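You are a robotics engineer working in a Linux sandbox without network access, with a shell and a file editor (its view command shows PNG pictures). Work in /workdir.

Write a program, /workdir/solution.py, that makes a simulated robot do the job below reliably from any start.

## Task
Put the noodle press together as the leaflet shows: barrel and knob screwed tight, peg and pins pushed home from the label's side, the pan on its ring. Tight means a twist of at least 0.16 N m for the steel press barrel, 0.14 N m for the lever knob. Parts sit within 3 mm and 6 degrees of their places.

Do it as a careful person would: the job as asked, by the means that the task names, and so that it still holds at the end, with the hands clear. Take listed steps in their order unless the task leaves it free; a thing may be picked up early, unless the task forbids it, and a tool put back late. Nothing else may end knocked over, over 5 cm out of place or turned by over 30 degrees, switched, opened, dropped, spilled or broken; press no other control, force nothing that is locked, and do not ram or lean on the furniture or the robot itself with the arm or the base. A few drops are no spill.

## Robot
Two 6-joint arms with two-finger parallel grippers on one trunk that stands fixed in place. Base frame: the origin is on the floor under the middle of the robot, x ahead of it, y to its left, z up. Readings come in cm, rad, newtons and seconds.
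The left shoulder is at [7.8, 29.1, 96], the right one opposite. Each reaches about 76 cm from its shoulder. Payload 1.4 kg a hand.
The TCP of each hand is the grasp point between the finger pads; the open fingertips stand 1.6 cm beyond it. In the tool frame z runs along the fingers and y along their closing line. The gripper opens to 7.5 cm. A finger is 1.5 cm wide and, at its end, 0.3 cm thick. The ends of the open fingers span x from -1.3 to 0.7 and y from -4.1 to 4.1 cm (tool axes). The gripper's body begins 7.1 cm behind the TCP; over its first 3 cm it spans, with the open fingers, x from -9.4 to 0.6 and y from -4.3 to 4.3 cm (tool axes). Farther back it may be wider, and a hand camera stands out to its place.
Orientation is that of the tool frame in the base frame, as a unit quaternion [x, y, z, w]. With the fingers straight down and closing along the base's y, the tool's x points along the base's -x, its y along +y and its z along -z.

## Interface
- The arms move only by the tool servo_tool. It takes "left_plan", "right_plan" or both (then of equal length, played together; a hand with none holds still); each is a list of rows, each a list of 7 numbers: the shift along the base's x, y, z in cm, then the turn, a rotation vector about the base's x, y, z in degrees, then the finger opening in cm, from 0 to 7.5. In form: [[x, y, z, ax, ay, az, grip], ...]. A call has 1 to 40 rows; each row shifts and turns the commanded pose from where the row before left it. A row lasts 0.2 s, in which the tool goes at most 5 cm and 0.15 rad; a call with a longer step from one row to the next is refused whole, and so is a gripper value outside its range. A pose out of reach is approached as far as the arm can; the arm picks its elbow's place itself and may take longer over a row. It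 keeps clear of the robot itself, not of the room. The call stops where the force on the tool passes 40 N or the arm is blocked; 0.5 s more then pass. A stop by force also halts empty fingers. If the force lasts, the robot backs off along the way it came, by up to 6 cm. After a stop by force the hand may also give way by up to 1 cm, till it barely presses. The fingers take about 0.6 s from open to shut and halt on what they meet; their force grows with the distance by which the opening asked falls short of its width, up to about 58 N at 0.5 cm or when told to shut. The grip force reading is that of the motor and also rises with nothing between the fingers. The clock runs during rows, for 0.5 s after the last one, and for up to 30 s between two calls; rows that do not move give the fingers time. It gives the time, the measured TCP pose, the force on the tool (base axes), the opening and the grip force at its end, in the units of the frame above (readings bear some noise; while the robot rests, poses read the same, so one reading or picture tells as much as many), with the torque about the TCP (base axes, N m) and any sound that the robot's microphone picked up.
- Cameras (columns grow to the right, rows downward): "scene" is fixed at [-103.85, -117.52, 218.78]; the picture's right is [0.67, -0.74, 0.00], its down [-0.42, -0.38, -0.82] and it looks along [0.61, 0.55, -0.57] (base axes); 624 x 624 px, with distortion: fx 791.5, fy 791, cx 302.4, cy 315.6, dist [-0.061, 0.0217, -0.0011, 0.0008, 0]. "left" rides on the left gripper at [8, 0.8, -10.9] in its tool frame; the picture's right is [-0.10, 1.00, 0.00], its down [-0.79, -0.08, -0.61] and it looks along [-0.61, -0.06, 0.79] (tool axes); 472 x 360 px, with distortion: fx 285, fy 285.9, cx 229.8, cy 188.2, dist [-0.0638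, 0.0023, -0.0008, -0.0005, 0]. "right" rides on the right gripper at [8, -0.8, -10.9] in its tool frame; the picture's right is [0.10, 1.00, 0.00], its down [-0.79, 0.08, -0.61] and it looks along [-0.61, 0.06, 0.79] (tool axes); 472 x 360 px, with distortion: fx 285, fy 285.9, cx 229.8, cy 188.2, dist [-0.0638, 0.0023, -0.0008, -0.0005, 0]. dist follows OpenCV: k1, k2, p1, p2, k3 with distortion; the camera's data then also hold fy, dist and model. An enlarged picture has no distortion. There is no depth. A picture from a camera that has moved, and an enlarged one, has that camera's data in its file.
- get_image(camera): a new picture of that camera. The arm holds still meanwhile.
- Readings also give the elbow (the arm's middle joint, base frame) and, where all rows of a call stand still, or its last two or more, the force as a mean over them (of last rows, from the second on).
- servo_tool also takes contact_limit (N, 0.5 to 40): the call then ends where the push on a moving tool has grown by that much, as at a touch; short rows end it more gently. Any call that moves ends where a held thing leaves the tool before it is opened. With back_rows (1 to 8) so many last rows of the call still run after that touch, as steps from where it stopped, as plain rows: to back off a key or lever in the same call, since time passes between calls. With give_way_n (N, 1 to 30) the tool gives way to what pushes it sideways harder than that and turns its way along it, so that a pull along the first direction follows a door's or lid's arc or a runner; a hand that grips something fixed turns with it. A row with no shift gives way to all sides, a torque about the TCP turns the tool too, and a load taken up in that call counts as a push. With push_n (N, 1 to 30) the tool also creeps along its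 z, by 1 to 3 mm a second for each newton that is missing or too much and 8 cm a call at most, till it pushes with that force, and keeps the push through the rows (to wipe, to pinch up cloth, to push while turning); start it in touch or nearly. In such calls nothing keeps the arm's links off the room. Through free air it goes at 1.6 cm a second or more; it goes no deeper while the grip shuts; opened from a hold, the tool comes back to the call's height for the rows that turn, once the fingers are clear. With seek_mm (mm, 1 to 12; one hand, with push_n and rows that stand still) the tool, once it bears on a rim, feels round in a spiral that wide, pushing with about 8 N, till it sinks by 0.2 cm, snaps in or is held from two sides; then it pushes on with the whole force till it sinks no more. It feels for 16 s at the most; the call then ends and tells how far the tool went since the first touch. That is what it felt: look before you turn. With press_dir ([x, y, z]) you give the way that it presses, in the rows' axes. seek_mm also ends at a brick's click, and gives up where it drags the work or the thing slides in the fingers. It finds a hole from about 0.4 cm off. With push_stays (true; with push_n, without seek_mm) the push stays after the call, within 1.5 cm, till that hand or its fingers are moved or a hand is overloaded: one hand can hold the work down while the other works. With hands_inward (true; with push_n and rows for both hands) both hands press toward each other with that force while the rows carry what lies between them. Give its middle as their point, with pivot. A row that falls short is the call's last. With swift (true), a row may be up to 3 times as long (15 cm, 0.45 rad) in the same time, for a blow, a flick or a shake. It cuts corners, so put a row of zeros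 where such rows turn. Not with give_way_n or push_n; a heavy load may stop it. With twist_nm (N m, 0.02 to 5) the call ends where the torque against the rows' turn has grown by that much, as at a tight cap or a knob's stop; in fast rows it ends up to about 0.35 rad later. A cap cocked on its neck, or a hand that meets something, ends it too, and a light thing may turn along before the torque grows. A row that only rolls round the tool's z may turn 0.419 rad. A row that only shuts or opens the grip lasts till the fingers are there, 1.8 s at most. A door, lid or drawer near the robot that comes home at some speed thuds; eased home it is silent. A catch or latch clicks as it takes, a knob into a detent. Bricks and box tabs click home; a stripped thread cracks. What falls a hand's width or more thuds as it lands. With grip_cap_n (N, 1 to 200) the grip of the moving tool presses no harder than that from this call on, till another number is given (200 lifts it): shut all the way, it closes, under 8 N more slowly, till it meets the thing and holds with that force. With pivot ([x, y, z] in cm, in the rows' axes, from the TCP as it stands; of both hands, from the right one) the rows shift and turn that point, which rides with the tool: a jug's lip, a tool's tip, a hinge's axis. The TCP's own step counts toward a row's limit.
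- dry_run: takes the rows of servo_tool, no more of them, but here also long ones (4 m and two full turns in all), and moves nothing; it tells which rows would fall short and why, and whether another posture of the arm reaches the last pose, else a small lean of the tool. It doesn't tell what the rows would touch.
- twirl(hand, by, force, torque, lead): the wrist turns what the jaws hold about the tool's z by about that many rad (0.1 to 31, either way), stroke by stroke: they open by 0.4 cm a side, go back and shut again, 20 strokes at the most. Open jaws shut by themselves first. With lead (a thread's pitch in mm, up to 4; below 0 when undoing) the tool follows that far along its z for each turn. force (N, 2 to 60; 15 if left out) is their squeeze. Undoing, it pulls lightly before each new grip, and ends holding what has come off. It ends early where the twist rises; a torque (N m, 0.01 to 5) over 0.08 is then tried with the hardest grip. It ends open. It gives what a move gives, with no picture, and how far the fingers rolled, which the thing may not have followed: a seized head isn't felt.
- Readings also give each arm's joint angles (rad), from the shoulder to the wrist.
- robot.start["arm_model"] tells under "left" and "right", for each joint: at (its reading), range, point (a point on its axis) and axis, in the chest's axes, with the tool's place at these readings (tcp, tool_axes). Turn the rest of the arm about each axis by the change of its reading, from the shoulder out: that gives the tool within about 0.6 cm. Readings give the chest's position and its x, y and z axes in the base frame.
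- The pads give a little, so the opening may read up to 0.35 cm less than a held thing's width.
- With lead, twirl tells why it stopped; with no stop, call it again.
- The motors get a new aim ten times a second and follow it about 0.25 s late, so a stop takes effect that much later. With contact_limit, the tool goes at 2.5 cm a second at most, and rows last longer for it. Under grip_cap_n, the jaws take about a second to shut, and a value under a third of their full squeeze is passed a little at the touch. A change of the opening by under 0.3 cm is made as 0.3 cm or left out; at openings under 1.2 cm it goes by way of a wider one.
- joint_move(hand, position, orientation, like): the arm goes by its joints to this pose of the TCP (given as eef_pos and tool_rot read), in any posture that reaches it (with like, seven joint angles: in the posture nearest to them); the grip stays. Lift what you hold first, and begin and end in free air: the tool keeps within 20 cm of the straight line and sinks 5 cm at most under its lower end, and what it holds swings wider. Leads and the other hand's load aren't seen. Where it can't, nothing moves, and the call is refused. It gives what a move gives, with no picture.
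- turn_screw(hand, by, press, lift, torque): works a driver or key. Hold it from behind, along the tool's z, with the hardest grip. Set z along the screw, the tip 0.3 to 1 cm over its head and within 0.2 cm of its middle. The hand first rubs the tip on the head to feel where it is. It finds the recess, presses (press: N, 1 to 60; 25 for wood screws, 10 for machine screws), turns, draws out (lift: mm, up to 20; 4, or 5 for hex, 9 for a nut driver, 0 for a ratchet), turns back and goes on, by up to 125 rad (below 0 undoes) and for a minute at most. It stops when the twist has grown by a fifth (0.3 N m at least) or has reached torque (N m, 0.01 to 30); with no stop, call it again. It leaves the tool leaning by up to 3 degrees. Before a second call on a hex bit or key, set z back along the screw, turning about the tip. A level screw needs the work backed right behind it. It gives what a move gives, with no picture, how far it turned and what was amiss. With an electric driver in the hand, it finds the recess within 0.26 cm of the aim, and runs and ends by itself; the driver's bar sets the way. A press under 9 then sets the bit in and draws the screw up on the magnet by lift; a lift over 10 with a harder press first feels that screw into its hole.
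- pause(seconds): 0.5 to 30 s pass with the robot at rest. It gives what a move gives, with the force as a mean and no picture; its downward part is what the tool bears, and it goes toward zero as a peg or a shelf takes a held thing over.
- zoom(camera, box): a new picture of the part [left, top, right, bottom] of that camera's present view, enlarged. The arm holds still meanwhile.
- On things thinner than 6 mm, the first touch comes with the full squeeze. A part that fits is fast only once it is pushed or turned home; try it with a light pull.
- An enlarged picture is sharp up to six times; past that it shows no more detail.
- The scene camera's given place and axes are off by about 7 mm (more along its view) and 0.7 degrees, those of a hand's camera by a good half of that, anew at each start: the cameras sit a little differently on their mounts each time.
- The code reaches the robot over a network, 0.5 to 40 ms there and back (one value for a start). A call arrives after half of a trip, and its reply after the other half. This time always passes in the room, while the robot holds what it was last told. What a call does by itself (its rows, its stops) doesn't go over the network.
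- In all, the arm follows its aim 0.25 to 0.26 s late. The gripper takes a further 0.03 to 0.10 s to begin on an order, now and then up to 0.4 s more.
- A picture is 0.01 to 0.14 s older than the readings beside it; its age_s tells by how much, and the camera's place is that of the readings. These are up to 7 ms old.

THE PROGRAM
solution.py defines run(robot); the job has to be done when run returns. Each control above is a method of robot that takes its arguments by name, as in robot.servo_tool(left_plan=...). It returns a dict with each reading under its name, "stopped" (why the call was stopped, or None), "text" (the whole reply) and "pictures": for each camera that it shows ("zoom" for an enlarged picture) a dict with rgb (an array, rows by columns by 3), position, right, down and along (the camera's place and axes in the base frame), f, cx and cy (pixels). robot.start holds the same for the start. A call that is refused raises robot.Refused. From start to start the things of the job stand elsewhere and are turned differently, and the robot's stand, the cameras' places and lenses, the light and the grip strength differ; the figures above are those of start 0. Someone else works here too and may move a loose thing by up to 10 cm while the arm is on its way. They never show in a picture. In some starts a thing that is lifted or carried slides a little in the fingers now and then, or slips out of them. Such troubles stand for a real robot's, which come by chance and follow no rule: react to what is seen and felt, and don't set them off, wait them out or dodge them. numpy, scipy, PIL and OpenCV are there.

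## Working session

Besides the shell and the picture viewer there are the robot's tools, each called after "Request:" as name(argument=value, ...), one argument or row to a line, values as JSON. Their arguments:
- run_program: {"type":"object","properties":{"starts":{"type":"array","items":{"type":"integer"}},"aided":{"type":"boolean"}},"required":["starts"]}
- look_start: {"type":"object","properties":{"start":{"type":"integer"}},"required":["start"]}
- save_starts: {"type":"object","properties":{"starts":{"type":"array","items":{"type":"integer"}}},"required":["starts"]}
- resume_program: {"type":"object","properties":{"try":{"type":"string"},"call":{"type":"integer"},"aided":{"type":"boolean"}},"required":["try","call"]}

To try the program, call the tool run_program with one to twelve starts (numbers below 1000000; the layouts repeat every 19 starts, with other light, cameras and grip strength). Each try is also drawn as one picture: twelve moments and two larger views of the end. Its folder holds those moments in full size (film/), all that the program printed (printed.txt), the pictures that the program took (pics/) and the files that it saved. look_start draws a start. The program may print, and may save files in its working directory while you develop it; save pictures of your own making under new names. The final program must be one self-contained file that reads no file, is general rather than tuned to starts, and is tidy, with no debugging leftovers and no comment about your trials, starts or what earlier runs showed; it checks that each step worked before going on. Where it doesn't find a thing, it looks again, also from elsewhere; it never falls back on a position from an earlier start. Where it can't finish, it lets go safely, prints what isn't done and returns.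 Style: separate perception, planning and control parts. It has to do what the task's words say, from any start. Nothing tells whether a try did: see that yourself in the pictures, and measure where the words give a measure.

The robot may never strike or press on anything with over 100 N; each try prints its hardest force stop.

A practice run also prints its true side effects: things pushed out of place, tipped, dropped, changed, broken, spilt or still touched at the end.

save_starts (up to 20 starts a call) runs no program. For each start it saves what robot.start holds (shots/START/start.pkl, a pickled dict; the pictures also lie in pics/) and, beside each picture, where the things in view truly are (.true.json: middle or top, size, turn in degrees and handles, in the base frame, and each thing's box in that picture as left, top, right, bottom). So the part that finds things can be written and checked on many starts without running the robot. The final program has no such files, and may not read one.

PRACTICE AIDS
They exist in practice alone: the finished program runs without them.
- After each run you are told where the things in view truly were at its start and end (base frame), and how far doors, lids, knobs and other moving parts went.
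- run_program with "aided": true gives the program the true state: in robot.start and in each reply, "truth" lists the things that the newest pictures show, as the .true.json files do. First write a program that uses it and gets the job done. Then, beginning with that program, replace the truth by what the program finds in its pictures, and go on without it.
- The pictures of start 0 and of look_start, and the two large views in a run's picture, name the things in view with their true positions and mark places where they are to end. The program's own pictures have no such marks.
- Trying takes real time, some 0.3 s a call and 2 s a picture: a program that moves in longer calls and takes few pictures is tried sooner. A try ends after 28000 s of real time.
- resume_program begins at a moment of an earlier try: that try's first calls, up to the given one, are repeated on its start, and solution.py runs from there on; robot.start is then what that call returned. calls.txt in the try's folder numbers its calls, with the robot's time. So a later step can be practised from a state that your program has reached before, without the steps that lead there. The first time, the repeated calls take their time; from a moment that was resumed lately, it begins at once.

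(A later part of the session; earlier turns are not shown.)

View /workdir/runs/047_start116/film.png

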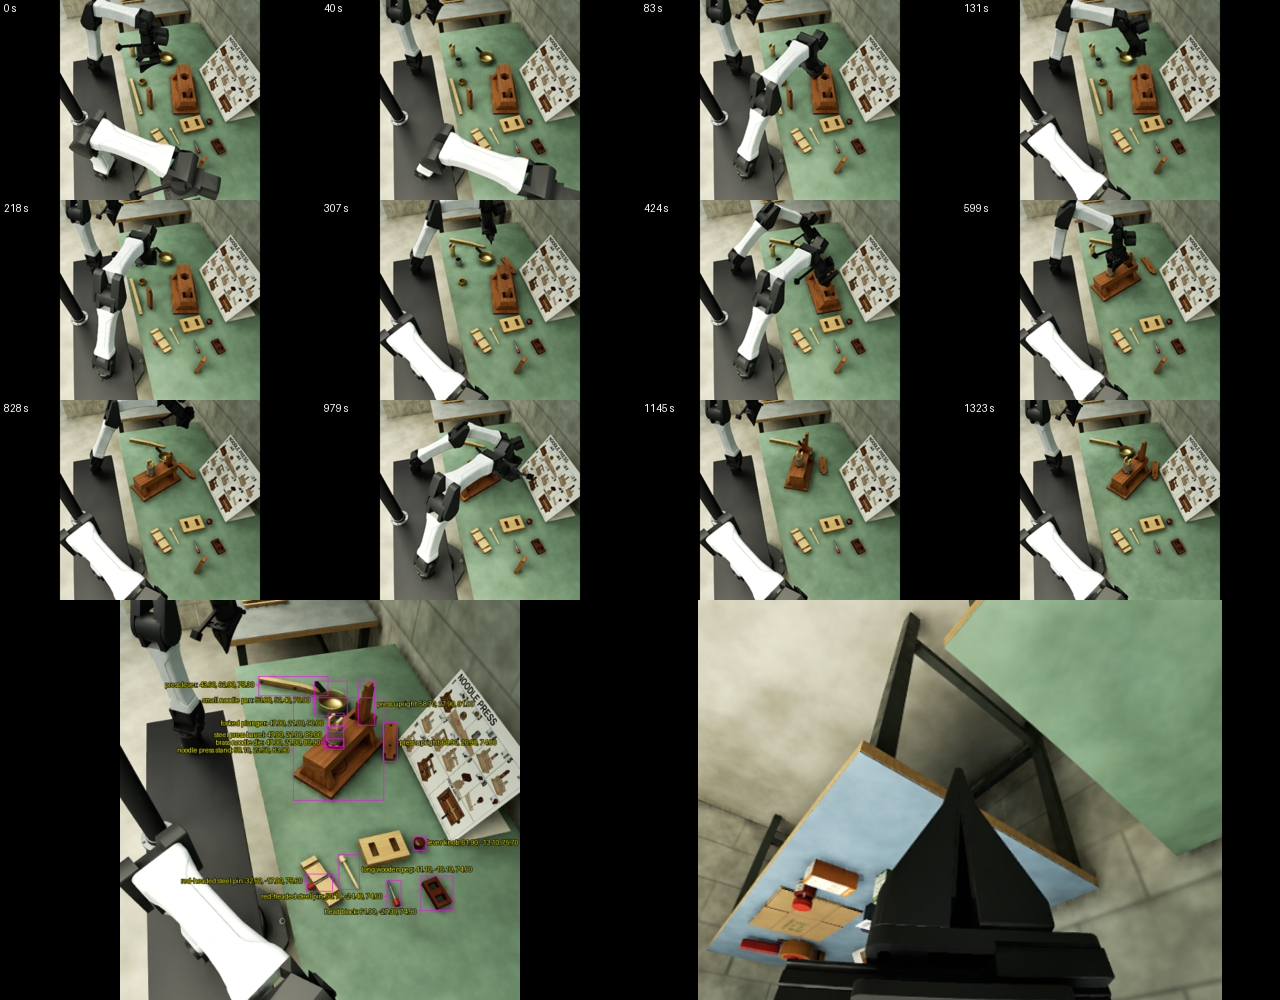

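```bash
cd /workdir && sed -n '10,60p;211,300p' runs/047_start116/log.txt | cut -c1-200
```

```text
[71] route [55.42 10.68  1.35] 28 ['pan', 'lever', 'upright', 'die']
[71] relay pan left [52.02 48.94 -2.36] 2.99 0.0
[73] refind pan 0.74 229 [ 0.19 -0.    0.03  0.  ]
[73] paint pan 0.93 8516 0.74
[79] grip pan left 1.53 [ 0.02  0.06 -0.13  0.    0.   -0.01]
[80] !! [] stopped in row 6 (left hand): the held thing left the tool; the commanded pose is now the measured one
[80] TROUBLE stopped in row 6 (left hand): the held thing left the tool; the commanded pose is now the measured one
[81] search ['pan'] 3
[82] set_aim left [ 1.  2.  0. -0. -1.  0.] [ 1.  2. -0.  2. -0.  1.]
[91] set_aim right [-1. -0.  0. -1. -1.  1.] [-2. -0.  0. -0. -1. -0.]
[99] set_aim left [  6.  16. -11. -18.  -9.   9.] [  7.  16. -11. -13.  -9.   8.]
[107] found [('barrel', array([33.36, 42.87, -0.01]), np.float64(1.0)), ('pan', array([52.78, 42.46, -2.8 ]), np.float64(1.0))]
[107] route [55.42 10.68  1.35] 28 ['lever', 'upright', 'die']
[107] relay lever left [43.5  63.5  -0.54] 4.75 0.0
[109] refind lever 0.84 228 [ 0.18 -0.02  0.08 -0.  ]
[109] paint lever 0.79 7548 0.84
[113] grip lever left 1.74 [-0.05  0.08  0.06  0.    0.   -0.  ]
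[116] set_aim left [ -4.  30. -43.   2.   3.   9.] [ -5.  27. -34.   3.   3.   7.]
[117] hold lever 0.81 0.21 [ 0.    0.03 -0.07  0.02 -0.01 -0.01] down [ 0.5  -0.01  0.87]
[123] refind lever 0.82 236 [ 0.33 -0.12  0.16  0.  ]
[123] paint lever 0.82 8160 0.82
[123] route [55.42 10.68  1.35] 27 ['upright', 'die']
[123] relay upright left [67.5  42.5  -3.07] 3.65 0.0
[125] refind upright 0.79 214 [ 0.04 -0.13 -0.   -0.01]
[125] paint upright 0.79 4866 0.79
[129] grip upright left 1.55 [-0.07  0.09  0.05  0.   -0.01 -0.01]
[131] !! [] stopped in row 32 (left hand): the held thing left the tool; the commanded pose is now the measured one
[131] TROUBLE stopped in row 32 (left hand): the held thing left the tool; the commanded pose is now the measured one
[132] search ['upright'] 3
[133] set_aim left [ 0. -1. -1. -0. -0.  0.] [ 2. -1. -1. -1. -0.  0.]
[135] set_aim right [-0.  2. -2. -1. -1.  1.] [-1.  5. -5.  1. -1.  1.]
[144] set_aim left [-10. -19.  15.   9. -12.  10.] [-10. -19.  15.   8. -10.   8.]
[146] set_aim right [  3.  15.  -3. -16. -12.  13.] [  3.  14.  -3. -15. -10.  12.]
[160] found [('pan', array([52.78, 42.46, -2.8 ]), np.float64(1.0)), ('upright', array([65.34, 41.31, -3.01]), np.float64(-0.01))]
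[160] route [55.42 10.68  1.35] 28 ['die']
[160] relay die left [61.5  50.    0.11] 5.07 0.0
[163] refind die 0.66 231 [ 0.16 -0.16  0.08  0.02]
[163] paint die 0.76 4830 0.66
[168] grip die left 4.81 [-0.02  0.07 -0.03  0.01  0.01  0.01]
[171] set_aim left [  7.   9. -27. -34.   2.  -1.] [  8.   9. -27. -32.   2.  -1.]
[172] hold die 0.67 0.09 [ 0.02  0.01  0.01 -0.01  0.01  0.  ] down [ 0.49 -0.    0.87]
[181] refind die 0.69 227 [-0.06 -0.01  0.01  0.  ]
[181] paint die 0.73 4759 0.69
[181] route [55.42 10.68  1.35] 28 []
[183] refind stand 0.74 239 [-0.   -0.1  -0.01  0.  ]
[183] paint stand 0.82 14201 0.74
[186] grip stand right 1.78 [ 0.01  0.04 -0.05  0.   -0.    0.01]
[188] drag lag [-0.62  0.74 -0.06  0.01  0.    0.04] 1.81 0.7 [ 0.15  0.27  0.05  0.   -0.   -0.02]
[190] drag lag [-0.23  0.21 -0.09 -0.    0.    0.02] 1.78 0.73 [-0.17 -0.09  0.1  -0.    0.    0.01]
[194] refind stand 0.76 259 [ 0.07 -0.13  0.07  0.  ]
[194] paint stand 0.89 16380 0.76
[424] CHECKPOINT plunger real 864 s
[427] set_aim left [ -7.  22. -21. -15.  -9.  -9.] [ -6.  21. -16. -15.  -9.  -9.]
[428] refind upright 0.72 335 [ 0.05  0.05 -0.08 -0.  ]
[428] paint upright 0.94 14396 0.72
[431] pull upright left [-0.28 -0.17 -0.33] [-11.4  -1.9   4.1]
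[432] pull upright left [ 0.15  0.29 -0.33] [8.  3.1 2.7]
[435] refind upright 0.73 303 [ 1.63  1.16 -0.04  0.21]
[435] paint upright 0.94 12627 0.73
[435] TROUBLE the upright is not where it was
[436] search ['upright'] 3
[446] set_aim left [ -8. -19.  16.   8. -10. -12.] [ -8. -19.  16.   8. -10.  -9.]
[452] set_aim right [ -7.  19.  12. -17. -17. -13.] [ -6.  18.  14. -15.  -8.  -9.]
[463] found [('pan', array([52.78, 42.46, -2.8 ]), np.float64(1.0)), ('upright', array([60.92, 36.87, -2.81]), np.float64(-0.0))]
[465] refind upright 0.76 204 [ 0.04 -0.07  0.04 -0.  ]
[465] paint upright 0.97 16424 0.76
[467] pull upright left [-0.4   0.01 -0.38] [ 1.4 -0.1  7.2]
[468] pull upright left [ 0.05  0.24 -0.33] [ 8.2 -0.4  0.9]
[471] refind upright 0.0 256 [0. 0. 0. 0.]
[471] refind upright 0.46 188 [ 5.63  2.04 -0.07 -0.55]
[471] refind upright 0.39 173 [ 5.86  3.16 -0.02 -0.55]
[471] paint upright 0.94 9067 0.42
[471] TROUBLE the upright is not where it was
[472] search ['upright'] 3
[475] set_aim left [  3.  23. -24.  19.  18.  11.] [  4.  22. -20.  13.  14.  11.]
[487] set_aim right [ -6.  15.  -8. -30. -15. -20.] [ -4.  14.  -8. -29. -12. -16.]
[490] set_aim left [  3.  27. -26. -10. -14. -13.] [  3.  26. -26.  -2. -12.  -9.]
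[498] found [('pan', array([52.78, 42.46, -2.8 ]), np.float64(1.0)), ('upright', array([67.04, 36.55,  2.92]), np.float64(-0.0))]
[500] refind upright 0.78 262 [0.02 0.1  0.01 0.  ]
[500] paint upright 0.96 16528 0.78
[503] pull upright left [-0.45 -0.09 -0.24] [-1.7  0.5  6.3]
[504] pull upright left [ 0.26  0.08 -0.15] [ 9.7 -1.5  2.2]
[507] refind upright 0.79 279 [ 0.69 -0.74 -0.01 -0.03]
[507] paint upright 0.95 16661 0.79
[507] relay upright right [45.    2.   -0.06] 3.02 0.0
[509] refind upright 0.82 235 [ 0.02 -0.07  0.03 -0.  ]
[509] paint upright 0.93 4940 0.82
[512] grip upright right 1.55 [ 0.05  0.12  0.13 -0.    0.    0.  ]
[515] SLID upright 0.8 2.01 [ 0.26  0.03  0.09 -0.01 -0.15 -0.01] down [ 0.5  -0.    0.87]
[521] refind upright 0.82 244 [-0.27  0.07 -0.01 -0.  ]
[521] paint upright 0.91 4822 0.82
[521] fetch first upright left 1.2 [ 0.5   0.   -0.87] eye 90
[524] set_aim left [ 7. 29. -2. -5. 16. 17.] [ 6. 20. -2. -0. 14. 11.]
[525] refind upright 0.8 248 [ 0.33  0.04  0.01 -0.02]
[525] paint upright 0.89 5042 0.8
[531] grip upright left 1.55 [-0.02 -0.02  0.08 -0.01 -0.01 -0.01]
[532] line up first upright 0.61
[536] set_aim right [  4.  23. -20. -21. -16. -16.] [  4.  23. -21. -21. -15. -12.]
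[540] hold upright 0.8 0.3 [0.23 0.05 0.15 0.01 0.   0.  ] down [ 0.5  -0.03  0.87]
[540] leads [1.41, 1.41, 1.41]
[540] measure [(0.72, 927), (0.83, 1078)] stand [ 0.06  0.1   0.08  0.   -0.   -0.  ] part [-0.06  0.01 -0.29  0.   -0.01  0.  ] slack [-0.15 -0.2  -0.    0.01  0.   -0.  ] guides [0. 0. 0.]
[545] leads [1.44, 1.44, 1.44]
[545] measure [(0.7, 1870), (0.82, 2147)] stand [ 0.01 -0.05  0.12  0.   -0.    0.  ] part [-0.01  0.   -0.07  0.   -0.    0.  ] slack [-0.17 -0.23 -0.07  0.01  0.   -0.  ] guides [0. 0. 0.]
[545] miss [0.03 0.01 0.01] [ 0.04 -0.2   0.28] line [ 0.22 -0.14 -0.97] 1 0.97
[546] feel -0.06 -0.0 [-0.17  0.09  3.06]
[547] feel 0.1 0.0 [-0.14  0.03  2.9 ]
[548] feel 0.11 0.19 [-0.14  0.03  2.89]
[549] feel 0.14 0.36 [-0.13  0.03  2.86]
[550] stirred 1.08 [0.05 0.06 1.92]
[551] push 0.0 at [0.02 0.06 0.85] [-0.04 -0.1  -0.07] F [-5.58  5.01  0.88]
[552] push 0.0 at [-0.    0.02  0.  ] [ 0.05 -0.07 -0.1 ] F [-5.53  5.64  1.78]
[553] push 4.0 at [ 0.04  0.01 -0.04] [ 0.11 -0.04 -0.03] F [-4.33  3.15  5.18]
[553] inserted first upright True True short by -0.04
[560] leads [1.34, 1.34, 1.34]
[560] measure [(0.72, 887), (0.77, 1029)] stand [-0.01 -0.08  0.11  0.   -0.    0.  ] part [ 0.02  0.02  0.02  0.   -0.   -0.  ] slack [-0.16 -0.23 -0.09  0.    0.   -0.  ] guides [0. 0. 0.]
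[560] inspect first upright 0.77 [0.   0.   0.02] [ 0.11 -0.1  -0.18]
[560] CHECKPOINT first upright real 1128 s
[562] !! [] stopped in row 10 (left hand): the held thing left the tool; the commanded pose is now the measured one
[562] TROUBLE stopped in row 10 (left hand): the held thing left the tool; the commanded pose is now the measured one
[564] set_aim left [ 0. -1.  0. -1.  1.  0.] [-1. -1.  1. -1.  1.  1.]
[566] refind upright 0.63 159 [ 0.02 -0.12  0.05 -0.  ]
[566] paint upright 0.91 4619 0.63
[571] pull upright left [0.19 0.   0.7 ] [-9.8 -1.3  4.8]
[572] pull upright left [-0.28 -0.85  0.37] [10.  -1.1  1.5]
[575] refind upright 0.28 183 [ 2.23 -1.82 -0.01  0.  ]
[575] refind upright 0.0 0 [0. 0. 0. 0.]
[575] refind upright 0.0 0 [0. 0. 0. 0.]
[575] paint upright 0.89 6129 0.28
[575] TROUBLE the upright is not where it was
[576] search ['upright'] 3
[578] set_aim right [-1.  1. -1. -2. -1. -1.] [ 1.  1. -1. -2. -0. -1.]
[588] set_aim left [ -4. -14. -20.  11.  -8.  19.] [ -4. -15. -18.  11.  -9.   9.]
[594] set_aim right [ -5.  24. -31. -17. -10. -12.] [ -5.  24. -28. -15. -11. -13.]
[597] set_aim left [ 56.  89.  23.  13. -12.   3.] [ 54.  87.  22.  13. -10.   2.]
[597] found [('pan', array([52.78, 42.46, -2.8 ]), np.float64(1.0)), ('upright', array([64.84, 42.11,  2.9 ]), np.float64(-0.01))]
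[598] !! [] stopped in row 23 (left hand): the force on the tool passed its limit at 111 N (the readings are from after the stop); the commanded pose is now the measured one
[598] TROUBLE stopped in row 23 (left hand): the force on the tool passed its limit at 111 N (the readings are from after the stop); the commanded pose is now the measured one
[600] set_aim left [2. 3. 2. 2. 0. 2.] [ 1.  4.  1. -2.  0.  3.]
[602] set_aim left [ 46. 139.  72.  44.  34. -28.] [ 46. 140.  70.  44.  34. -26.]
[602] TROUBLE the left arm has not arrived
[605] set_aim left [ 49. 141.  86.  44.  36. -34.] [ 50. 142.  86.  44.  36. -34.]
```

```bash
cd /workdir && cat src/f_control.py
```

```text
# ======================================================================================
# Control
# ======================================================================================

STIFFNESS = np.array([80.0, 80.0, 80.0, 10.0, 10.0, 10.0])
DEAD_BAND = np.array([0.006, 0.020, 0.014, 0.016, 0.016, 0.011])
JOINT_SETS = np.array(list(itertools.product((0.0, 1.0), repeat=6)))[1:]


class Arm:
    """One arm's state. Each joint trails its aim by a bias and, either way, by its friction.

    The doubt that the robot's commanded pose still matches the aim grows with each move."""

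    def __init__(self, hand, reply):
        self.hand, self.calibration = hand, Calibration(hand)
        self.bias, self.friction, self.heading = np.zeros(6), DEAD_BAND.copy(), np.zeros(6)
        self.grip, self.aim, self.pressing, self.trail = 7.5, None, np.zeros(6), []
        self.held, self.held_width, self.weight, self.doubt = None, 0.0, 0.0, 0.0
        self.tool_read = self.read = self.width = self.stance = None
        self.note(reply)
        self.camera = inv(forward(hand, self.read)) @ camera_pose(reply["pictures"][hand])

    def note(self, reply):
        hand = self.hand
        tool = frame(Rotation.from_quat(reply[hand + "_tool_rot"]).as_matrix(), reply[hand + "_eef_pos"])
        self.width, self.torque = reply[hand + "_grip_width"], np.array(reply[hand + "_torque"])
        self.force = np.array(reply.get(hand + "_mean force", reply[hand + "_contact_force"]))
        read, trust = np.delete(reply[hand + "_joint angles"], 2), np.repeat([0.07, 1.0], 3)
        slopes = jacobian(hand, read) * trust[:, None]
        miss = pose_error(forward(hand, read), tool) * trust
        self.read, self.tool_read = read + np.linalg.solve(slopes.T @ slopes + 0.7 * np.eye(6), slopes.T @ miss), tool
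        if self.aim is None:
            self.aim = self.read.copy()
        self.stance = Stance(self.calibration, self.read, self.strain(), self.width)

    def strain(self):
        return np.clip(2 * (self.aim - self.read - self.bias) / self.friction, -1, 1)

    def joints(self):
        return self.stance.joints()

    def tool(self):
        return self.calibration.forward(self.joints())

    def holds(self):
        return self.width > 0.3 * self.held_width

    def yield_to(self, q, force, torque=np.zeros(3), point=np.zeros(3)):
        """How far the aims have to lead for the tool to exert a force (N) and torque (N m)."""
        return jacobian(self.hand, q, point).T @ np.r_[np.asarray(force) / 100, torque] / STIFFNESS

    def wrench(self, force, point):
        """A force at a point on the tool, as a force and a torque about the TCP."""
        return np.r_[force, np.cross(self.tool()[:3, :3] @ point, force) / 100]

    def lead(self, q):
        """What the aims need beyond friction to keep the arm at q with its load."""
        if self.held is None:
            return self.bias
        middle = apply(self.held.local(), self.held.shape.middle)
        return self.bias + self.yield_to(q, self.weight * Z, point=middle)

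    def aims_along(self, path, wrenches=np.zeros(6), ease=False):
        """Aims for rows of true joint angles and of wrenches.

        A joint that need not move keeps its aim, or is eased so that it does not break loose by itself."""
        aims, aim, reached = [], self.aim - self.pressing, self.joints()
        if ease:
            aim = np.clip(aim, self.rest_aim() - 0.55 * self.friction, self.rest_aim() + 0.55 * self.friction)
        wrenches = np.broadcast_to(wrenches, np.shape(path))
        self.heading = np.zeros(6)
        for i, q in enumerate(path):
            ahead = path[min(i + 2, len(path) - 1)] - reached
            moves = (np.abs(ahead) > 0.0012) | (self.heading * (q - reached) > 0)
            self.heading = np.where(moves, np.sign(np.where(np.abs(q - reached) > 0.002, q - reached, ahead)), self.heading)
            wanted = self.calibration.read_joints(q, self.heading) + self.lead(q) + self.friction * self.heading
            aim, reached = np.where(moves, wanted, aim), np.where(moves, q, reached)
            self.pressing = self.yield_to(q, wrenches[i, :3], wrenches[i, 3:]) if wrenches[i].any() else np.zeros(6)
            aims.append(aim + self.pressing)
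        return np.array(aims)

    def learn(self, before):
        """After a move through free air, correct bias and friction by how far the joints trail."""
        trail = self.aim - self.read - self.lead(self.joints()) - self.friction * self.heading
        stuck = np.abs(self.read - before) < 0.0015
        self.doubt += 2.0 * (np.abs(trail * self.heading) > 0.012 + DEAD_BAND).any()
        trail = np.clip(trail + 0.002 * stuck * self.heading, -0.02, 0.02) * np.abs(self.heading)
        self.bias = np.clip(self.bias + 0.45 * trail, -1.5 * DEAD_BAND, 1.5 * DEAD_BAND)
        self.friction = np.clip(self.friction + 0.15 * trail * self.heading, 0.4 * DEAD_BAND, 2 * DEAD_BAND)

    def rest_aim(self):
        return self.read + self.lead(self.joints())


def rows_between(a, b, grip):
    step = pose_error(a, b)
    count = int(max(norm(step[:3]) / 4.8, norm(step[3:]) / 0.145)) + 1
    return [[*map(float, step[:3] / count), *map(float, step[3:] / count / DEG), float(grip)]] * count


def paced(hand, corners, speed):
    """Joint angles for each row along a path that slows down at its corners."""
    path = []
    for a, b in zip(corners, corners[1:]):
        tools = forward(hand, np.linspace(a, b, 9))
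        steps = np.array([pose_error(s, t) for s, t in zip(tools, tools[1:])])
        rows = max(8 * norm(steps[:, :3]).max() / 4.0, 8 * norm(steps[:, 3:]).max() / 0.125, np.abs(b - a).max() / 0.12)
        count = int(rows / speed + 2.5)
        pace = np.minimum(np.minimum(np.arange(count), np.arange(count)[::-1]) + 1, 3)
        path += list(a + np.outer(np.cumsum(pace) / pace.sum(), b - a))


class Rig:
    """The robot: both arms and the cameras."""

    def __init__(self, robot):
        self.robot = robot
        self.arms = {hand: Arm(hand, robot.start) for hand in HANDS}
        self.scene_mount = Unknown(spread6((0.8, 0.8, 1.5), 0.8))

    def other(self, arm):
        return self.arms[HANDS[1 - HANDS.index(arm.hand)]]

    def note(self, reply):
        for arm in self.arms.values():
            arm.note(reply)

    def as_picture(self, data, camera):
        stances = {hand: arm.stance for hand, arm in self.arms.items()}
        if camera == "scene":
            return Picture(data, camera, stances, self.scene_mount)
        arm = self.arms[camera]
        return Picture(data, camera, stances, arm.calibration.mount, forward(camera, arm.read))

    def picture(self, camera, box=None):
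        if box is None:
            reply, name = self.robot.get_image(camera=camera), camera
        else:
            reply, name = self.robot.zoom(camera=camera, box=[int(v) for v in box]), "zoom"
        return self.as_picture(reply["pictures"][name], camera)

    def close_up(self, picture, point, span=15.0):
        """An enlarged part of a picture that has just been taken, about span cm wide around a point."""
        seen = apply(inv(picture.pose()), point)
        half = np.clip(span / 2 * picture.focal[0] / seen[2], 60, 150) * picture.size / picture.size[0]
        middle = np.clip(picture.project(seen), half, picture.size - half)
        return self.picture(picture.camera, np.r_[middle - half, middle + half])

    def play(self, aims, rest=0, **stops):
        """Send rows of joint aims to one arm or both. A stop raises Halted."""
        plans = {}
        for arm, joints in aims.items():
            joints = np.clip(np.vstack([arm.aim, joints]), JOINT_LOW + 0.005, JOINT_HIGH - 0.005)
            tools, arm.aim = forward(arm.hand, joints), joints[-1]
            arm.doubt += np.abs(np.diff(joints, axis=0)).max(1).sum() / 6
            plans[arm] = [row for a, b in zip(tools, tools[1:]) for row in rows_between(a, b, arm.grip)]
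        length = max(len(rows) for rows in plans.values()) + rest
        for arm, rows in plans.items():
            rows += [[0.0] * 6 + [float(arm.grip)]] * (length - len(rows))
        for i in range(0, length, 40):
            reply = self.robot.servo_tool(**{arm.hand + "_plan": rows[i:i + 40] for arm, rows in plans.items()}, **stops)
            self.note(reply)
            if reply["stopped"]:
                for arm in self.arms.values():
                    arm.aim, arm.pressing, arm.doubt = arm.read.copy(), np.zeros(6), 2.0
                raise Halted(str(reply["stopped"]))

    def set_aim(self, arm, aim):
        """Rows only shift the commanded pose; a move by the joints sets it outright."""
        tool = forward(arm.hand, aim)
        with contextlib.suppress(self.robot.Refused):
            reply = self.robot.joint_move(hand=arm.hand, position=tool[:3, 3].tolist(), like=np.insert(aim, 2, 0).tolist(),
                                          orientation=Rotation.from_matrix(tool[:3, :3]).as_quat().tolist())
            say("set_aim", arm.hand, (1e3 * (aim - arm.read)).round(), (1e3 * (aim - np.delete(reply[arm.hand + "_joint angles"], 2))).round())
            arm.aim, arm.pressing, arm.doubt = aim, np.zeros(6), 2.0 * bool(reply["stopped"])
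            self.note(reply)

    def follow(self, paths, free=True):
        """Move along rows of true joint angles; free says that nothing is being touched."""
        before = {arm: arm.read for arm in paths}
        self.play({arm: arm.aims_along(path, ease=free) for arm, path in paths.items()}, rest=int(free))
        for arm in paths:
            if arm.held and not arm.holds():
                raise Halted("the %s has slipped out" % arm.held.kind)
            if free:
                arm.learn(before[arm])

    def travel(self, arm, corners):
        """A long move through free air."""
        arm.bias, arm.trail = 0.5 * arm.bias, corners
        if arm.doubt >= 2:
            self.set_aim(arm, arm.rest_aim())
        self.follow({arm: paced(arm.hand, corners, 0.75 if arm.held else 1.0)})
        if arm.doubt >= 1 and np.abs(arm.joints() - corners[-1]).max() < 0.12:
            self.set_aim(arm, arm.aim)
        if np.abs(arm.joints() - corners[-1]).max() > 0.06:
            raise Halted("the %s arm has not arrived" % arm.hand)

    def line(self, arm, targets, pace=1.2):
        """True joint angles along straight lines of the tool, at most pace cm a row."""
        tools = [arm.tool()]
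        for target in targets:
            step = pose_error(tools[-1], target)
            count = int(max(norm(step[:3]), 15 * norm(step[3:])) / pace + 1.5)
            t = np.arange(1, count + 1) / count
            tools += [blend(tools[-1], target, share) for share in 0.6 * t + 0.2 * (1 - np.cos(np.pi * t))]
        path = arm.calibration.inverse(np.array(tools[1:]))
        if np.isnan(path).any():
            raise Stuck("out of the %s arm's reach" % arm.hand)
        return path

    def glide(self, arm, *targets, pace=1.2, free=True):
        self.follow({arm: self.line(arm, targets, pace)}, free)

    def settle(self, arm, target, point=np.zeros(3), within=0.1, angle=1.0, axis=Z, along=0.15, spin=None, tries=8):
        """Bring a point on the tool to its target by nudging the joints that help most.

        Along an axis, and for the spin about it, other tolerances may hold."""
        scale = np.eye(6) / np.repeat([within, angle * DEG], 3)
        scale[:3, :3] += np.outer(axis, axis) * (1 / along - 1 / within)
        scale[3:, 3:] += np.outer(axis, axis) * (1 / (spin or angle) - 1 / angle) / DEG
        for attempt in range(tries + 1):
            miss = scale @ pose_error(arm.tool(), target, point)
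            if norm(miss) < 1 + 0.07 * attempt or attempt == tries:
                return norm(miss)
            slopes = scale @ jacobian(arm.hand, arm.joints(), point) * JOINT_SETS[:, None]
            steps = np.linalg.pinv(slopes) @ miss
            jerks = (0.0025 + 0.0015 * (steps * arm.strain() <= 0)) * JOINT_SETS
            expected = norm(miss - (slopes @ steps[..., None])[..., 0]) ** 2 + ((slopes * jerks[:, None]) ** 2).sum((1, 2))
            expected += 3 * (np.abs(steps) < 0.0015).sum(1, where=JOINT_SETS > 0)
            step = steps[expected.argmin()]
            self.follow({arm: np.linspace(arm.joints(), arm.joints() + step, 2 + int(np.abs(step).max() / 0.03))[1:]})

    def nudge(self, arm, step):
        """Shift the joints' aims, whether or not the joints have followed so far."""
        self.play({arm: arm.aim + np.outer([0.5, 1.0], step)})

    def press(self, moves, **stops):
        """Move along rows of true joint angles against something that takes the given wrenches."""
        self.play({arm: arm.aims_along(path, wrenches) for arm, (path, wrenches) in moves.items()}, rest=1, **stops)

    def set_grip(self, arm, width):
        arm.grip = width
        self.play({arm: [arm.aim]})
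        if width > 0 and abs(arm.width - width) > 0.4:
            self.play({arm: [arm.aim]}, rest=2)

    def relax(self, *arms):
        """Take the aims back to where the arms are, so that they press on nothing."""
        self.play({arm: np.linspace(arm.aim, arm.rest_aim(), 3 + int(np.abs(arm.aim - arm.read).max() / 0.05))[1:]
                   for arm in arms})
        for arm in arms:
            arm.pressing = np.zeros(6)
```

```bash
cd /workdir && cat src/g_job.py | sed -n '1,420p'
```

```text
# ======================================================================================
# The job
# ======================================================================================

WEIGHTS = {"die": 2.2, "barrel": 2.2, "pan": 1.5, "upright": 0.6, "lever": 0.6, "plunger": 0.5}
TIGHT = 0.38
GRIPPED = ("peg", "pin", "plunger")
FAINT = ("peg", "pin", "barrel")
# Ever firmer stirs on a rim: the push and the sway (N), and how near to its line (cm) the tip has to be.
STIRS = ((0.7, 1.2, 0.35), (4.0, 1.2, 0.13), (2.5, 2.8, 0.3), (7.0, 3.2, 0.15))
PLAY = {"upright": spread6(0.03, (0.6, 0.6, 0.5)), "plunger": spread6(0.04, (0.3, 0.3, 2.5)),
        "lever": spread6((0.15, 0.06, 0.04), (0.5, 0.2, 0.4))}
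SEATED_SPREAD = {"peg": spread6((0.05, 0.8, 0.05), 0.5), "pin": spread6((0.08, 0.8, 0.08), 0.8),
                 "pan": spread6((0.3, 0.3, 0.02), (0.1, 0.1, 3))}


def say(*words):
    print(*words)


class Job:
    def __init__(self, robot):
        self.rig, self.room = Rig(robot), Room()
        self.arms = self.rig.arms
        self.planner = Planner(self.room, self.arms)
        self.done, self.attempt = set(), 0
        self.sights, self.focus, self.fast = [], None, False

    # ---- moving about

    def go(self, arm, q):
        """Travel to some joint angles; the other arm makes way if it has to and carries nothing."""
        other = self.rig.other(arm)
        if not arm.held and arm.width > arm.grip + 1:
            self.rig.set_grip(arm, arm.grip)
        try:
            corners = self.planner.path(arm, q)
        except Stuck:
            if other.held or is_parked(other):
                raise
            self.rig.travel(other, self.planner.path(other, PARKED))
            corners = self.planner.path(arm, q)
        self.rig.travel(arm, corners)

    def park(self, arm):
        if not is_parked(arm):
            self.go(arm, PARKED)

    def rise(self, arm):
        """Bring the hand above all that may stand on the bench, by the way that it has most room on."""
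        tool, lid = arm.tool(), Space(arm, [(UNSEEN, np.eye(4), 0.0)], None, arm.width)
        if lid.gaps(arm.joints()) > 1.0:
            return
        known = self.planner.space(arm, arm.width, other=self.rig.other(arm).joints(), load=True, unseen=False)
        q = arm.joints() + self.planner.random.normal(size=(3000, 6)) * (0.15, 0.4, 0.4, 0.5, 0.3, 0.3)
        q = q[known.room(q) > 0.1]
        q = q[np.minimum(lid.gaps(q), known.gaps(q)) > 1.5]
        costs = norm((arm.calibration.forward(q) - tool)[:, :2, 3]) + 4 * norm(q - arm.joints())
        for goal in q[np.argsort(costs)[:40]]:
            gaps = known.gaps(straight(arm.joints(), goal))
            if gaps.min() > min(gaps[0] - 0.1, FREE):
                return self.rig.travel(arm, [arm.joints(), goal])
        self.rig.travel(arm, find_path(known, arm.joints(), q[costs.argmin()] if len(q) else PARKED))

    def begin_way(self, arm, way):
        """Go to the first pose of a way, with the other arm clear of all of it."""
        other, q = self.rig.other(arm), arm.calibration.inverse(way)
        if np.isnan(q).any():
            raise Stuck("out of the %s arm's reach" % arm.hand)
        space = self.planner.space(arm, 7.5, self.room.bodies, other.joints(), load=True)
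        if space.gaps(q, bench=False).min() < 2.0:
            self.park(other)
        self.go(arm, q[0])

    # ---- looking

    def survey(self, count, area=REACH_AREA):
        """Pictures of an area of the bench, taken from above all that may stand on it."""
        pictures = []
        for arm in self.arms.values():
            points = area[SIDE[arm.hand] * (area[:, 1] - 14) > -10 - 20 * (len(area) < 500)]
            if len(points) and not arm.held:
                self.park(self.rig.other(arm))
                arm.grip = 0.0
                for q in self.planner.survey(arm, at_height(points[::len(points) // 250 + 1], BENCH), count):
                    self.go(arm, q)
                    pictures.append(self.rig.picture(arm.hand))
        return pictures

    def study_stand(self, pose, count=6):
        """Pictures of the stand from many postures of each arm."""
        pictures = []
        for arm in list(self.arms.values())[::-1]:
            self.park(self.rig.other(arm))
            shun = []
            for along in np.resize([-5.0, 0.0, 5.0], count):
                self.go(arm, self.planner.view(arm, apply(pose, [(along, 0, 10)]), (22, 45), shun[-2:], lowest=25, roam=True))
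                pictures.append(self.rig.picture(arm.hand))
                shun.append(pictures[-1].pose()[:3, 2])
        return pictures

    def study_part(self, body):
        """Pictures and close-ups of a part from up to three sides, to tell how it lies."""
        arm = min(self.arms.values(), key=lambda a: norm(arm_base(a.hand) - body.middle()) + 100 * bool(a.held))
        pictures, near = [], 14 + body.shape.radius
        with contextlib.suppress(Stuck):
            while len(pictures) < 6:
                shun = [p.pose()[:3, 2] for p in pictures[::2]]
                self.go(arm, self.planner.view(arm, body.middle()[None], (near, near + 22), shun, [body], lowest=30))
                pictures.append(self.rig.picture(arm.hand))
                pictures.append(self.rig.close_up(pictures[-1], body.middle(), 12 + 2 * body.shape.radius))
        return pictures

    def take_stock(self):
        """Calibrate the arms on the stand, then find the bench and all things on it."""
        room = self.room
        for _ in range(3):
            overview = self.survey(9)
            guesses = rough_stands(overview)
            if not guesses:
                continue
            closer = self.study_stand(guesses[0])
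            stand, agreement = calibrate(closer, rough_stands(closer) + guesses)
            say("calibrated", agreement)
            if agreement.min() > 0.4 and agreement.mean() > 0.58:
                break
        else:
            raise Stuck("the stand can't be made out")
        if any(m.count > 100 and m.quality < 0.3 for m in adjust(closer + overview, [stand])):
            say("survey anew")
            overview = self.survey(9)
        pictures = closer + overview
        room.stand, room.bodies = stand, [stand]
        room.map_bench(Finder(pictures, [stand]).bench())
        room.seek(pictures, upset=False)
        adjust(pictures, room.bodies)

    def search(self):
        """Look for missing things: first around their last places, then all over the bench."""
        room = self.room
        for count in (3, 4, 9, 9):
            if not room.missing or room.stand is None:
                return
            say("search", room.missing, count)
            for arm in self.arms.values():
                self.rise(arm)
            area = REACH_AREA
            if room.last_seen and count < 9:
                area = area[norm(area[:, None] - np.array(room.last_seen)[:, :2]).min(1) < 5 * count]
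            pictures = self.survey(count, area)
            room.check(pictures)
            for body in room.seek(pictures, upset=True):
                if body.kind not in FIXTURES:
                    closer = self.study_part(body)
                    room.lose(body)
                    room.seek(closer + pictures, upset=True)
            say("found", [(b.kind, place_of(b.pose()), b.pose()[2, 2].round(2)) for b in room.bodies[-2:]])
        if "stand" in room.missing:
            raise Stuck("can't find the stand")
        say("GIVEN UP", room.missing)
        room.missing, room.last_seen = [], []

    def refind(self, body, pictures, spread=0.6, angle=4.0):
        """Fit a thing on the bench anew; tells how far it was off, in cm."""
        before, fits = body.pose(), []
        for widen in (1, 2.5, 4):
            stand_on_bench(body, before, on_top(spread * widen, angle * widen, lean=0.5))
            quality, count = fit(pictures, [body], self.room.bodies)[body]
            say("refind", body.kind, round(quality, 2), count, body.error.value[[0, 1, 2, 5]])
            fits.append((quality * (count > 25) - 0.025 * (widen - 1), body.pose()))
            if fits[-1][0] > 0.6:
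                break
        quality, pose = max(fits, key=lambda f: f[0])
        off = norm(apply(pose, body.shape.skin) - apply(before, body.shape.skin)).max()
        stand_on_bench(body, pose, on_top(spread, angle))
        paint, _, counts = colour_agreement(pictures, body, self.room.bodies)
        say("paint", body.kind, paint, sum(counts), quality)
        needed = (0.42 if body.kind in FAINT else 0.5) - 0.012 * self.attempt + 0.25 * (paint < 0.12 and sum(counts) > 150)
        if off > 2.5 or quality < needed:
            stand_on_bench(body, before, on_top(spread, angle))
            self.room.lose(body)
        self.room.check(pictures)
        if self.room.missing:
            raise Stuck("the %s is not where it was" % self.room.missing[0])
        return off

    # ---- taking and putting down

    def close_on(self, transfer):
        """From before a thing, go in and shut the fingers on it."""
        arm, body = transfer.arm, transfer.body
        tool, before = body.pose() @ transfer.grasp, arm.grip
        self.rig.glide(arm, backed(tool, 2.5))
        self.rig.glide(arm, tool, pace=0.8)
        is_blocked = pose_error(arm.tool(), tool)[:3] @ tool[:3, 2] > 1.1
        if not is_blocked:
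            self.rig.settle(arm, tool, within=0.16, angle=2.0, along=0.13, tries=3)
            self.rig.set_grip(arm, 0.0)
        say("grip", body.kind, arm.hand, arm.width, pose_error(arm.tool(), tool))
        if is_blocked or not max(transfer.width - 0.55, 0.3 * transfer.width) < arm.width < transfer.width + 0.3:
            self.rig.set_grip(arm, before)
            self.rig.glide(arm, backed(tool, 5.0))
            raise Stuck("missed the " + body.kind)

    def grip(self, transfer):
        arm, body = transfer.arm, transfer.body
        arm.grip, needed = opening(transfer.width), min(self.planner.clearance(transfer) - 0.3, 0.4)
        self.begin_way(arm, bench_ways(body.pose() @ transfer.grasp)[:3])
        if self.refind(body, [self.rig.picture(arm.hand)]) > 1.5 or not self.planner.clearance(transfer) > needed:
            raise Stuck("the %s has moved" % body.kind)
        try:
            self.close_on(transfer)
        except Stuck:
            self.room.lose(body)
            raise

    def take_up(self, transfer):
        arm, body = transfer.arm, transfer.body
        off = untwist(inv(arm.tool()) @ body.pose() @ transfer.grasp) * ALONG_PADS
        body.put(twist(off), HELD_SPREAD, inv(transfer.grasp), arm)
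        arm.held, arm.weight, arm.held_width = body, WEIGHTS.get(body.kind, 0.2), transfer.width

    def pick(self, transfer):
        self.grip(transfer)
        self.take_up(transfer)
        self.rig.glide(transfer.arm, moved(transfer.arm.tool(), 3.5 * Z), pace=0.9)

    def check_hold(self, arm, pictures):
        """See how the part sits in the fingers; tells how far it has slid, in cm."""
        body = arm.held
        before = body.local()
        quality = fit_held(pictures, body, self.room.bodies)
        slid = norm(apply(body.local(), body.shape.skin) - apply(before, body.shape.skin)).max()
        say("hold" if slid < 0.7 else "SLID", body.kind, quality, slid, untwist(body.local() @ inv(before)), "down", -arm.tool()[2, :3])
        return slid

    def let_go(self, arm, room=2.2, back=5.5):
        arm.held = None
        self.rig.relax(arm)
        self.rig.set_grip(arm, min(arm.width + room, 7.5))
        self.rig.glide(arm, backed(arm.tool(), back))

    def put_down(self, arm, spot):
        body = arm.held
        self.begin_way(arm, bench_ways(spot @ inv(body.local()))[::-1])
        self.check_hold(arm, [self.rig.picture(arm.hand)])
        tool, foot = spot @ inv(body.local()), apply(body.local(), np.zeros(3))
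        self.rig.glide(arm, moved(tool, 0.6 * Z))
        self.rig.settle(arm, moved(tool, 0.6 * Z), foot, within=0.4, angle=0.8, along=0.2, tries=3)
        self.rig.glide(arm, moved(arm.tool(), (tool[2, 3] - arm.tool()[2, 3] - 0.25) * Z), pace=0.3, free=False)
        stand_on_bench(body, moved(spot, np.r_[(arm.tool() - tool)[:2, 3], 0]), on_top(0.3, 3))
        self.let_go(arm)
        self.refind(body, [self.rig.picture(arm.hand)])

    def put_away(self, arm):
        body = arm.held
        for rest in rest_poses(body.kind):
            transfer = self.planner.relay(body, rest, self.next_step(body), place_of(self.room.stand.pose())[None])
            if transfer:
                return self.put_down(arm, transfer.spot)
        raise Stuck("no place for the " + body.kind)

    def hand_over(self, give, take):
        """Right an upset part by passing it from one hand to the other."""
        giver, taker, body = give.arm, take.arm, give.body
        self.pick(give)
        self.park(taker)
        self.go(giver, giver.calibration.inverse(give.spot @ give.grasp))
        self.check_hold(giver, [self.rig.picture(giver.hand)])
        taker.grip = opening(take.width)
        self.go(taker, taker.calibration.inverse(backed(body.pose() @ take.grasp, 5.5)))
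        if self.check_hold(giver, [self.rig.picture(hand) for hand in HANDS]) < 1.2:
            self.close_on(take)
            self.take_up(take)
            self.let_go(giver, 1.2)
        holder = body.carrier
        self.park(self.rig.other(holder))
        self.put_away(holder)

    def next_step(self, body):
        return next(s for s in STEPS if s.kind == body.kind and s.name not in self.room.seated)

    def pull_nearer(self, body, arm, way, touch):
        arm.grip = 0.0
        self.begin_way(arm, way)
        before = body.middle()
        if self.refind(body, [self.rig.picture(arm.hand)]) > 1.5:
            raise Stuck("the %s has moved" % body.kind)
        way = moved(way, body.middle() - before)
        pull = (way[3] - way[1])[:3, 3]
        self.rig.glide(arm, moved(way[1], 0.6 * Z), pace=0.8)
        self.rig.settle(arm, moved(way[1], 0.6 * Z), touch, within=0.25, angle=3.0, along=0.3, tries=3)
        for tool, force in ((way[1], -3.5 * Z), (way[3], -3.5 * Z + 1.5 * unit(pull))):
            self.rig.press({arm: (self.rig.line(arm, [moved(tool, -0.2 * Z)], 0.6), arm.wrench(force, touch))})
            say("pull", body.kind, arm.hand, pose_error(tool, arm.tool(), touch)[:3], arm.force)
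        stand_on_bench(body, moved(body.pose(), pull), on_top(1.0, 10))
        self.rig.relax(arm)
        self.rig.glide(arm, moved(arm.tool(), 4 * Z))
        self.refind(body, [self.rig.picture(arm.hand)], 1.0, 10)

    def relay(self, body, keep_out, waiting=()):
        """Put a part elsewhere on the bench, upright if it can be; else move one that hems it in, or pull it nearer."""
        rests = rest_poses(body.kind)[:1] + halfway_poses(body.kind, body.pose())
        for leeway in (0.0, 0.35, 0.7):
            for rest in rests:
                transfer = self.planner.relay(body, rest, self.next_step(body), keep_out, waiting, leeway)
                if transfer:
                    say("relay", body.kind, transfer.arm.hand, place_of(transfer.spot), transfer.cost, leeway)
                    self.pick(transfer)
                    return self.put_down(transfer.arm, transfer.spot)
                transfers = rest is rests[0] and body.is_upset() and self.planner.handover(body, leeway)
                if transfers:
                    say("handover", body.kind, transfers[0].arm.hand, transfers[0].spot[:3, 3], [t.grasp[:3, 2:].T.ravel() for t in transfers])
                    return self.hand_over(*transfers)
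            if leeway == 0.35:
                blockers = [b for b in self.planner.blockers(body) if b not in waiting]
                if blockers:
                    return self.relay(blockers[0], keep_out, (*waiting, body))
                slide = self.planner.slide(body)
                if slide:
                    return self.pull_nearer(body, *slide)
        raise Stuck("no way to take the " + body.kind)

    # ---- moving the stand

    def drag(self, transfer, places):
        """Slide the stand by its post, stretch by stretch, with a look after each."""
        arm, stand = transfer.arm, self.room.stand
        self.grip(transfer)
        grasp = inv(stand.pose()) @ arm.tool()
        for stretch in np.array_split(places[1:], len(places) // 7 + 1) + [places[-1:]]:
            try:
                path = self.rig.line(arm, bench_poses(stretch) @ grasp, pace=1.5)
                tools = arm.calibration.forward(np.vstack([arm.joints(), path]))
                self.rig.press({arm: (path, sliding_wrenches(tools @ inv(grasp), tools[:, :3, 3])[1:])})
            except Stuck:
                break
            finally:
                stand_on_bench(stand, on_bench(*place_of(arm.tool() @ inv(grasp))), on_top(0.7, 4, lean=1.0))
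            quality, _ = fit([self.rig.picture(arm.hand)], [stand], self.room.bodies)[stand]
            say("drag lag", pose_error(arm.tool(), tools[-1]), arm.width, quality, stand.error.value)
            place = place_of(stand.pose())
            stand_on_bench(stand, on_bench(*place), on_top(0.7, 4))
            grasp = inv(stand.pose()) @ arm.tool()
            if (quality < 0.35 or norm((place - stretch[-1])[:2]) + 15 * abs(wrap(place[2] - stretch[-1][2])) > 4
                    or norm(grasp[:3, 3] - transfer.grasp[:3, 3]) > 0.9 or arm.width > transfer.width + 0.35):
                break
        self.let_go(arm)
        self.refind(stand, [self.rig.picture(arm.hand)])

    def place_stand(self):
        for _ in range(20):
            if self.planner.stand_is_placed():
                return
            places, blocking = self.planner.stand_route()
            blocking = blocking or self.planner.shadowed()
            say("route", places[0], len(places), [b.kind for b in blocking])
            if blocking:
                self.relay(blocking[0], places)
            else:
                self.drag(*self.planner.strokes(places, first_only=True)[0])

    # ---- putting a part into the press

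    def fetch(self, step):
        """Take up a step's part in a grasp that serves at the press, from a better place if need be."""
        self.place_stand()
        for leeway in (0.0, 0.0, 0.5, 0.5, 0.5):
            bodies = [b for b in self.room.loose() if b.kind == step.kind]
            if not bodies:
                self.room.missing.append(step.kind)
                raise Stuck("can't find the " + step.kind)
            transfers = [t for t in (self.planner.direct(b, step, leeway) for b in bodies) if t]
            if transfers:
                transfer = min(transfers, key=lambda t: t.cost)
                say("fetch", step.name, transfer.arm.hand, transfer.cost, transfer.grasp[:3, 2], "eye", round(np.arccos(-unit(apply(transfer.grasp, EYE))[1]) / DEG))
                self.pick(transfer)
                return transfer.arm
            self.relay(bodies[self.planner.random.integers(len(bodies))], place_of(self.room.stand.pose())[None])
        raise Stuck("no grasp of the %s reaches the press" % step.kind)

    def inward(self, step):
        return self.room.stand.pose()[:3, :3] @ step.inward

    def guidance(self, step):
        """How far the parts that guide a step stand off their places, where its part meets them."""
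        tip = apply(step.way[1], step.tip)
        guides = [self.room.seated[name] for name in step.guides]
        offset = sum((apply(b.pivot @ twist(b.error.value) @ inv(b.pivot), tip) - tip for b in guides), np.zeros(3))
        return offset / max(len(guides), 1)

    def way(self, arm, step):
        """The tool's poses on its part's way into the press, and the part's tip on the tool."""
        held = arm.held.local()
        return self.room.stand.pose() @ moved(step.way, self.guidance(step)) @ inv(held), apply(held, step.tip)

    def shortfall(self, arm, step):
        way, tip = self.way(arm, step)
        return pose_error(arm.tool(), way[-1], tip)[:3] @ self.inward(step)

    def watch(self, arm, step, point=None):
        """Bring the other hand's camera to where it sees the part meet the press, or a point of the press, from a new side."""
        other, inward = self.rig.other(arm), self.inward(step)
        way = self.way(arm, step)[0] if arm.held else np.array([arm.tool()] * 2)
        self.focus = apply(self.room.stand.pose(), apply(step.way[1], step.tip) if point is None else point)
        points = self.focus - np.outer([-0.2, 1.5, 4.0] if arm.held and step.kind in DRIVEN else [-0.1, 0.7, 1.7], inward)
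        eyes = [(way[1] @ arm.camera)[:3, 3]] + [p.pose()[:3, 3] for p in self.sights if p.camera == other.hand][:1]
        other.grip = 0.0
        self.go(other, self.planner.view(other, points, (16, 40), [unit(self.focus - eye) for eye in eyes] + [0.6 * inward],
                                         [self.room.seated.get(step.name)], arm.calibration.inverse(way),
                                         lowest=30 if step.kind == "pin" else 12))

    def look(self, *arms):
        """Add a picture and a close-up from each of these hands to the sights that still hold."""
        wide = [self.rig.picture(arm.hand) for arm in arms]
        earlier = [p for p in self.sights if not any(p.stance is arm.stance for arm in arms)]
        self.sights = wide + [self.rig.close_up(p, self.focus) for p in wide] + earlier[-4:]
```

```bash
cd /workdir && sed -n '552,600p' runs/047_start116/calls.txt | cut -c1-150; ls runs/047_start116/ | grep -E "05[5-9]|06"
```

```text
552 1064.0 s servo_tool
553 1065.1 s servo_tool
554 1066.1 s servo_tool
555 1067.0 s servo_tool
556 1068.8 s servo_tool
557 1068.8 s get_image
558 1068.8 s get_image
559 1068.9 s zoom
560 1068.9 s zoom
561 1085.0 s servo_tool
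562 1087.9 s servo_tool
563 1088.9 s servo_tool
564 1102.0 s joint_move
565 1104.9 s servo_tool
566 1104.9 s get_image
567 1106.6 s servo_tool
568 1107.5 s servo_tool
569 1108.5 s servo_tool
570 1109.4 s servo_tool
571 1110.7 s servo_tool
572 1113.1 s servo_tool
573 1114.0 s servo_tool
574 1115.5 s servo_tool
575 1115.6 s get_image
576 1116.7 s servo_tool
577 1119.2 s servo_tool
578 1120.1 s joint_move
579 1122.4 s servo_tool
580 1129.4 s servo_tool
581 1131.4 s servo_tool
582 1131.4 s get_image
583 1137.5 s servo_tool
584 1137.5 s get_image
585 1140.7 s servo_tool
586 1140.7 s get_image
587 1145.3 s servo_tool
588 1146.0 s joint_move
589 1152.2 s servo_tool
590 1152.2 s get_image
591 1154.2 s servo_tool
592 1154.2 s get_image
593 1162.1 s servo_tool
594 1162.8 s joint_move
595 1162.8 s get_image
596 1168.9 s servo_tool
597 1169.6 s joint_move
598 1190.7 s servo_tool
599 1191.6 s servo_tool
600 1206.4 s joint_move
fit_0560_upright.jpg
fit_0566_upright.jpg
fit_0575_upright.jpg
fit_0595_upright.jpg
fit_0597_upright.jpg
```

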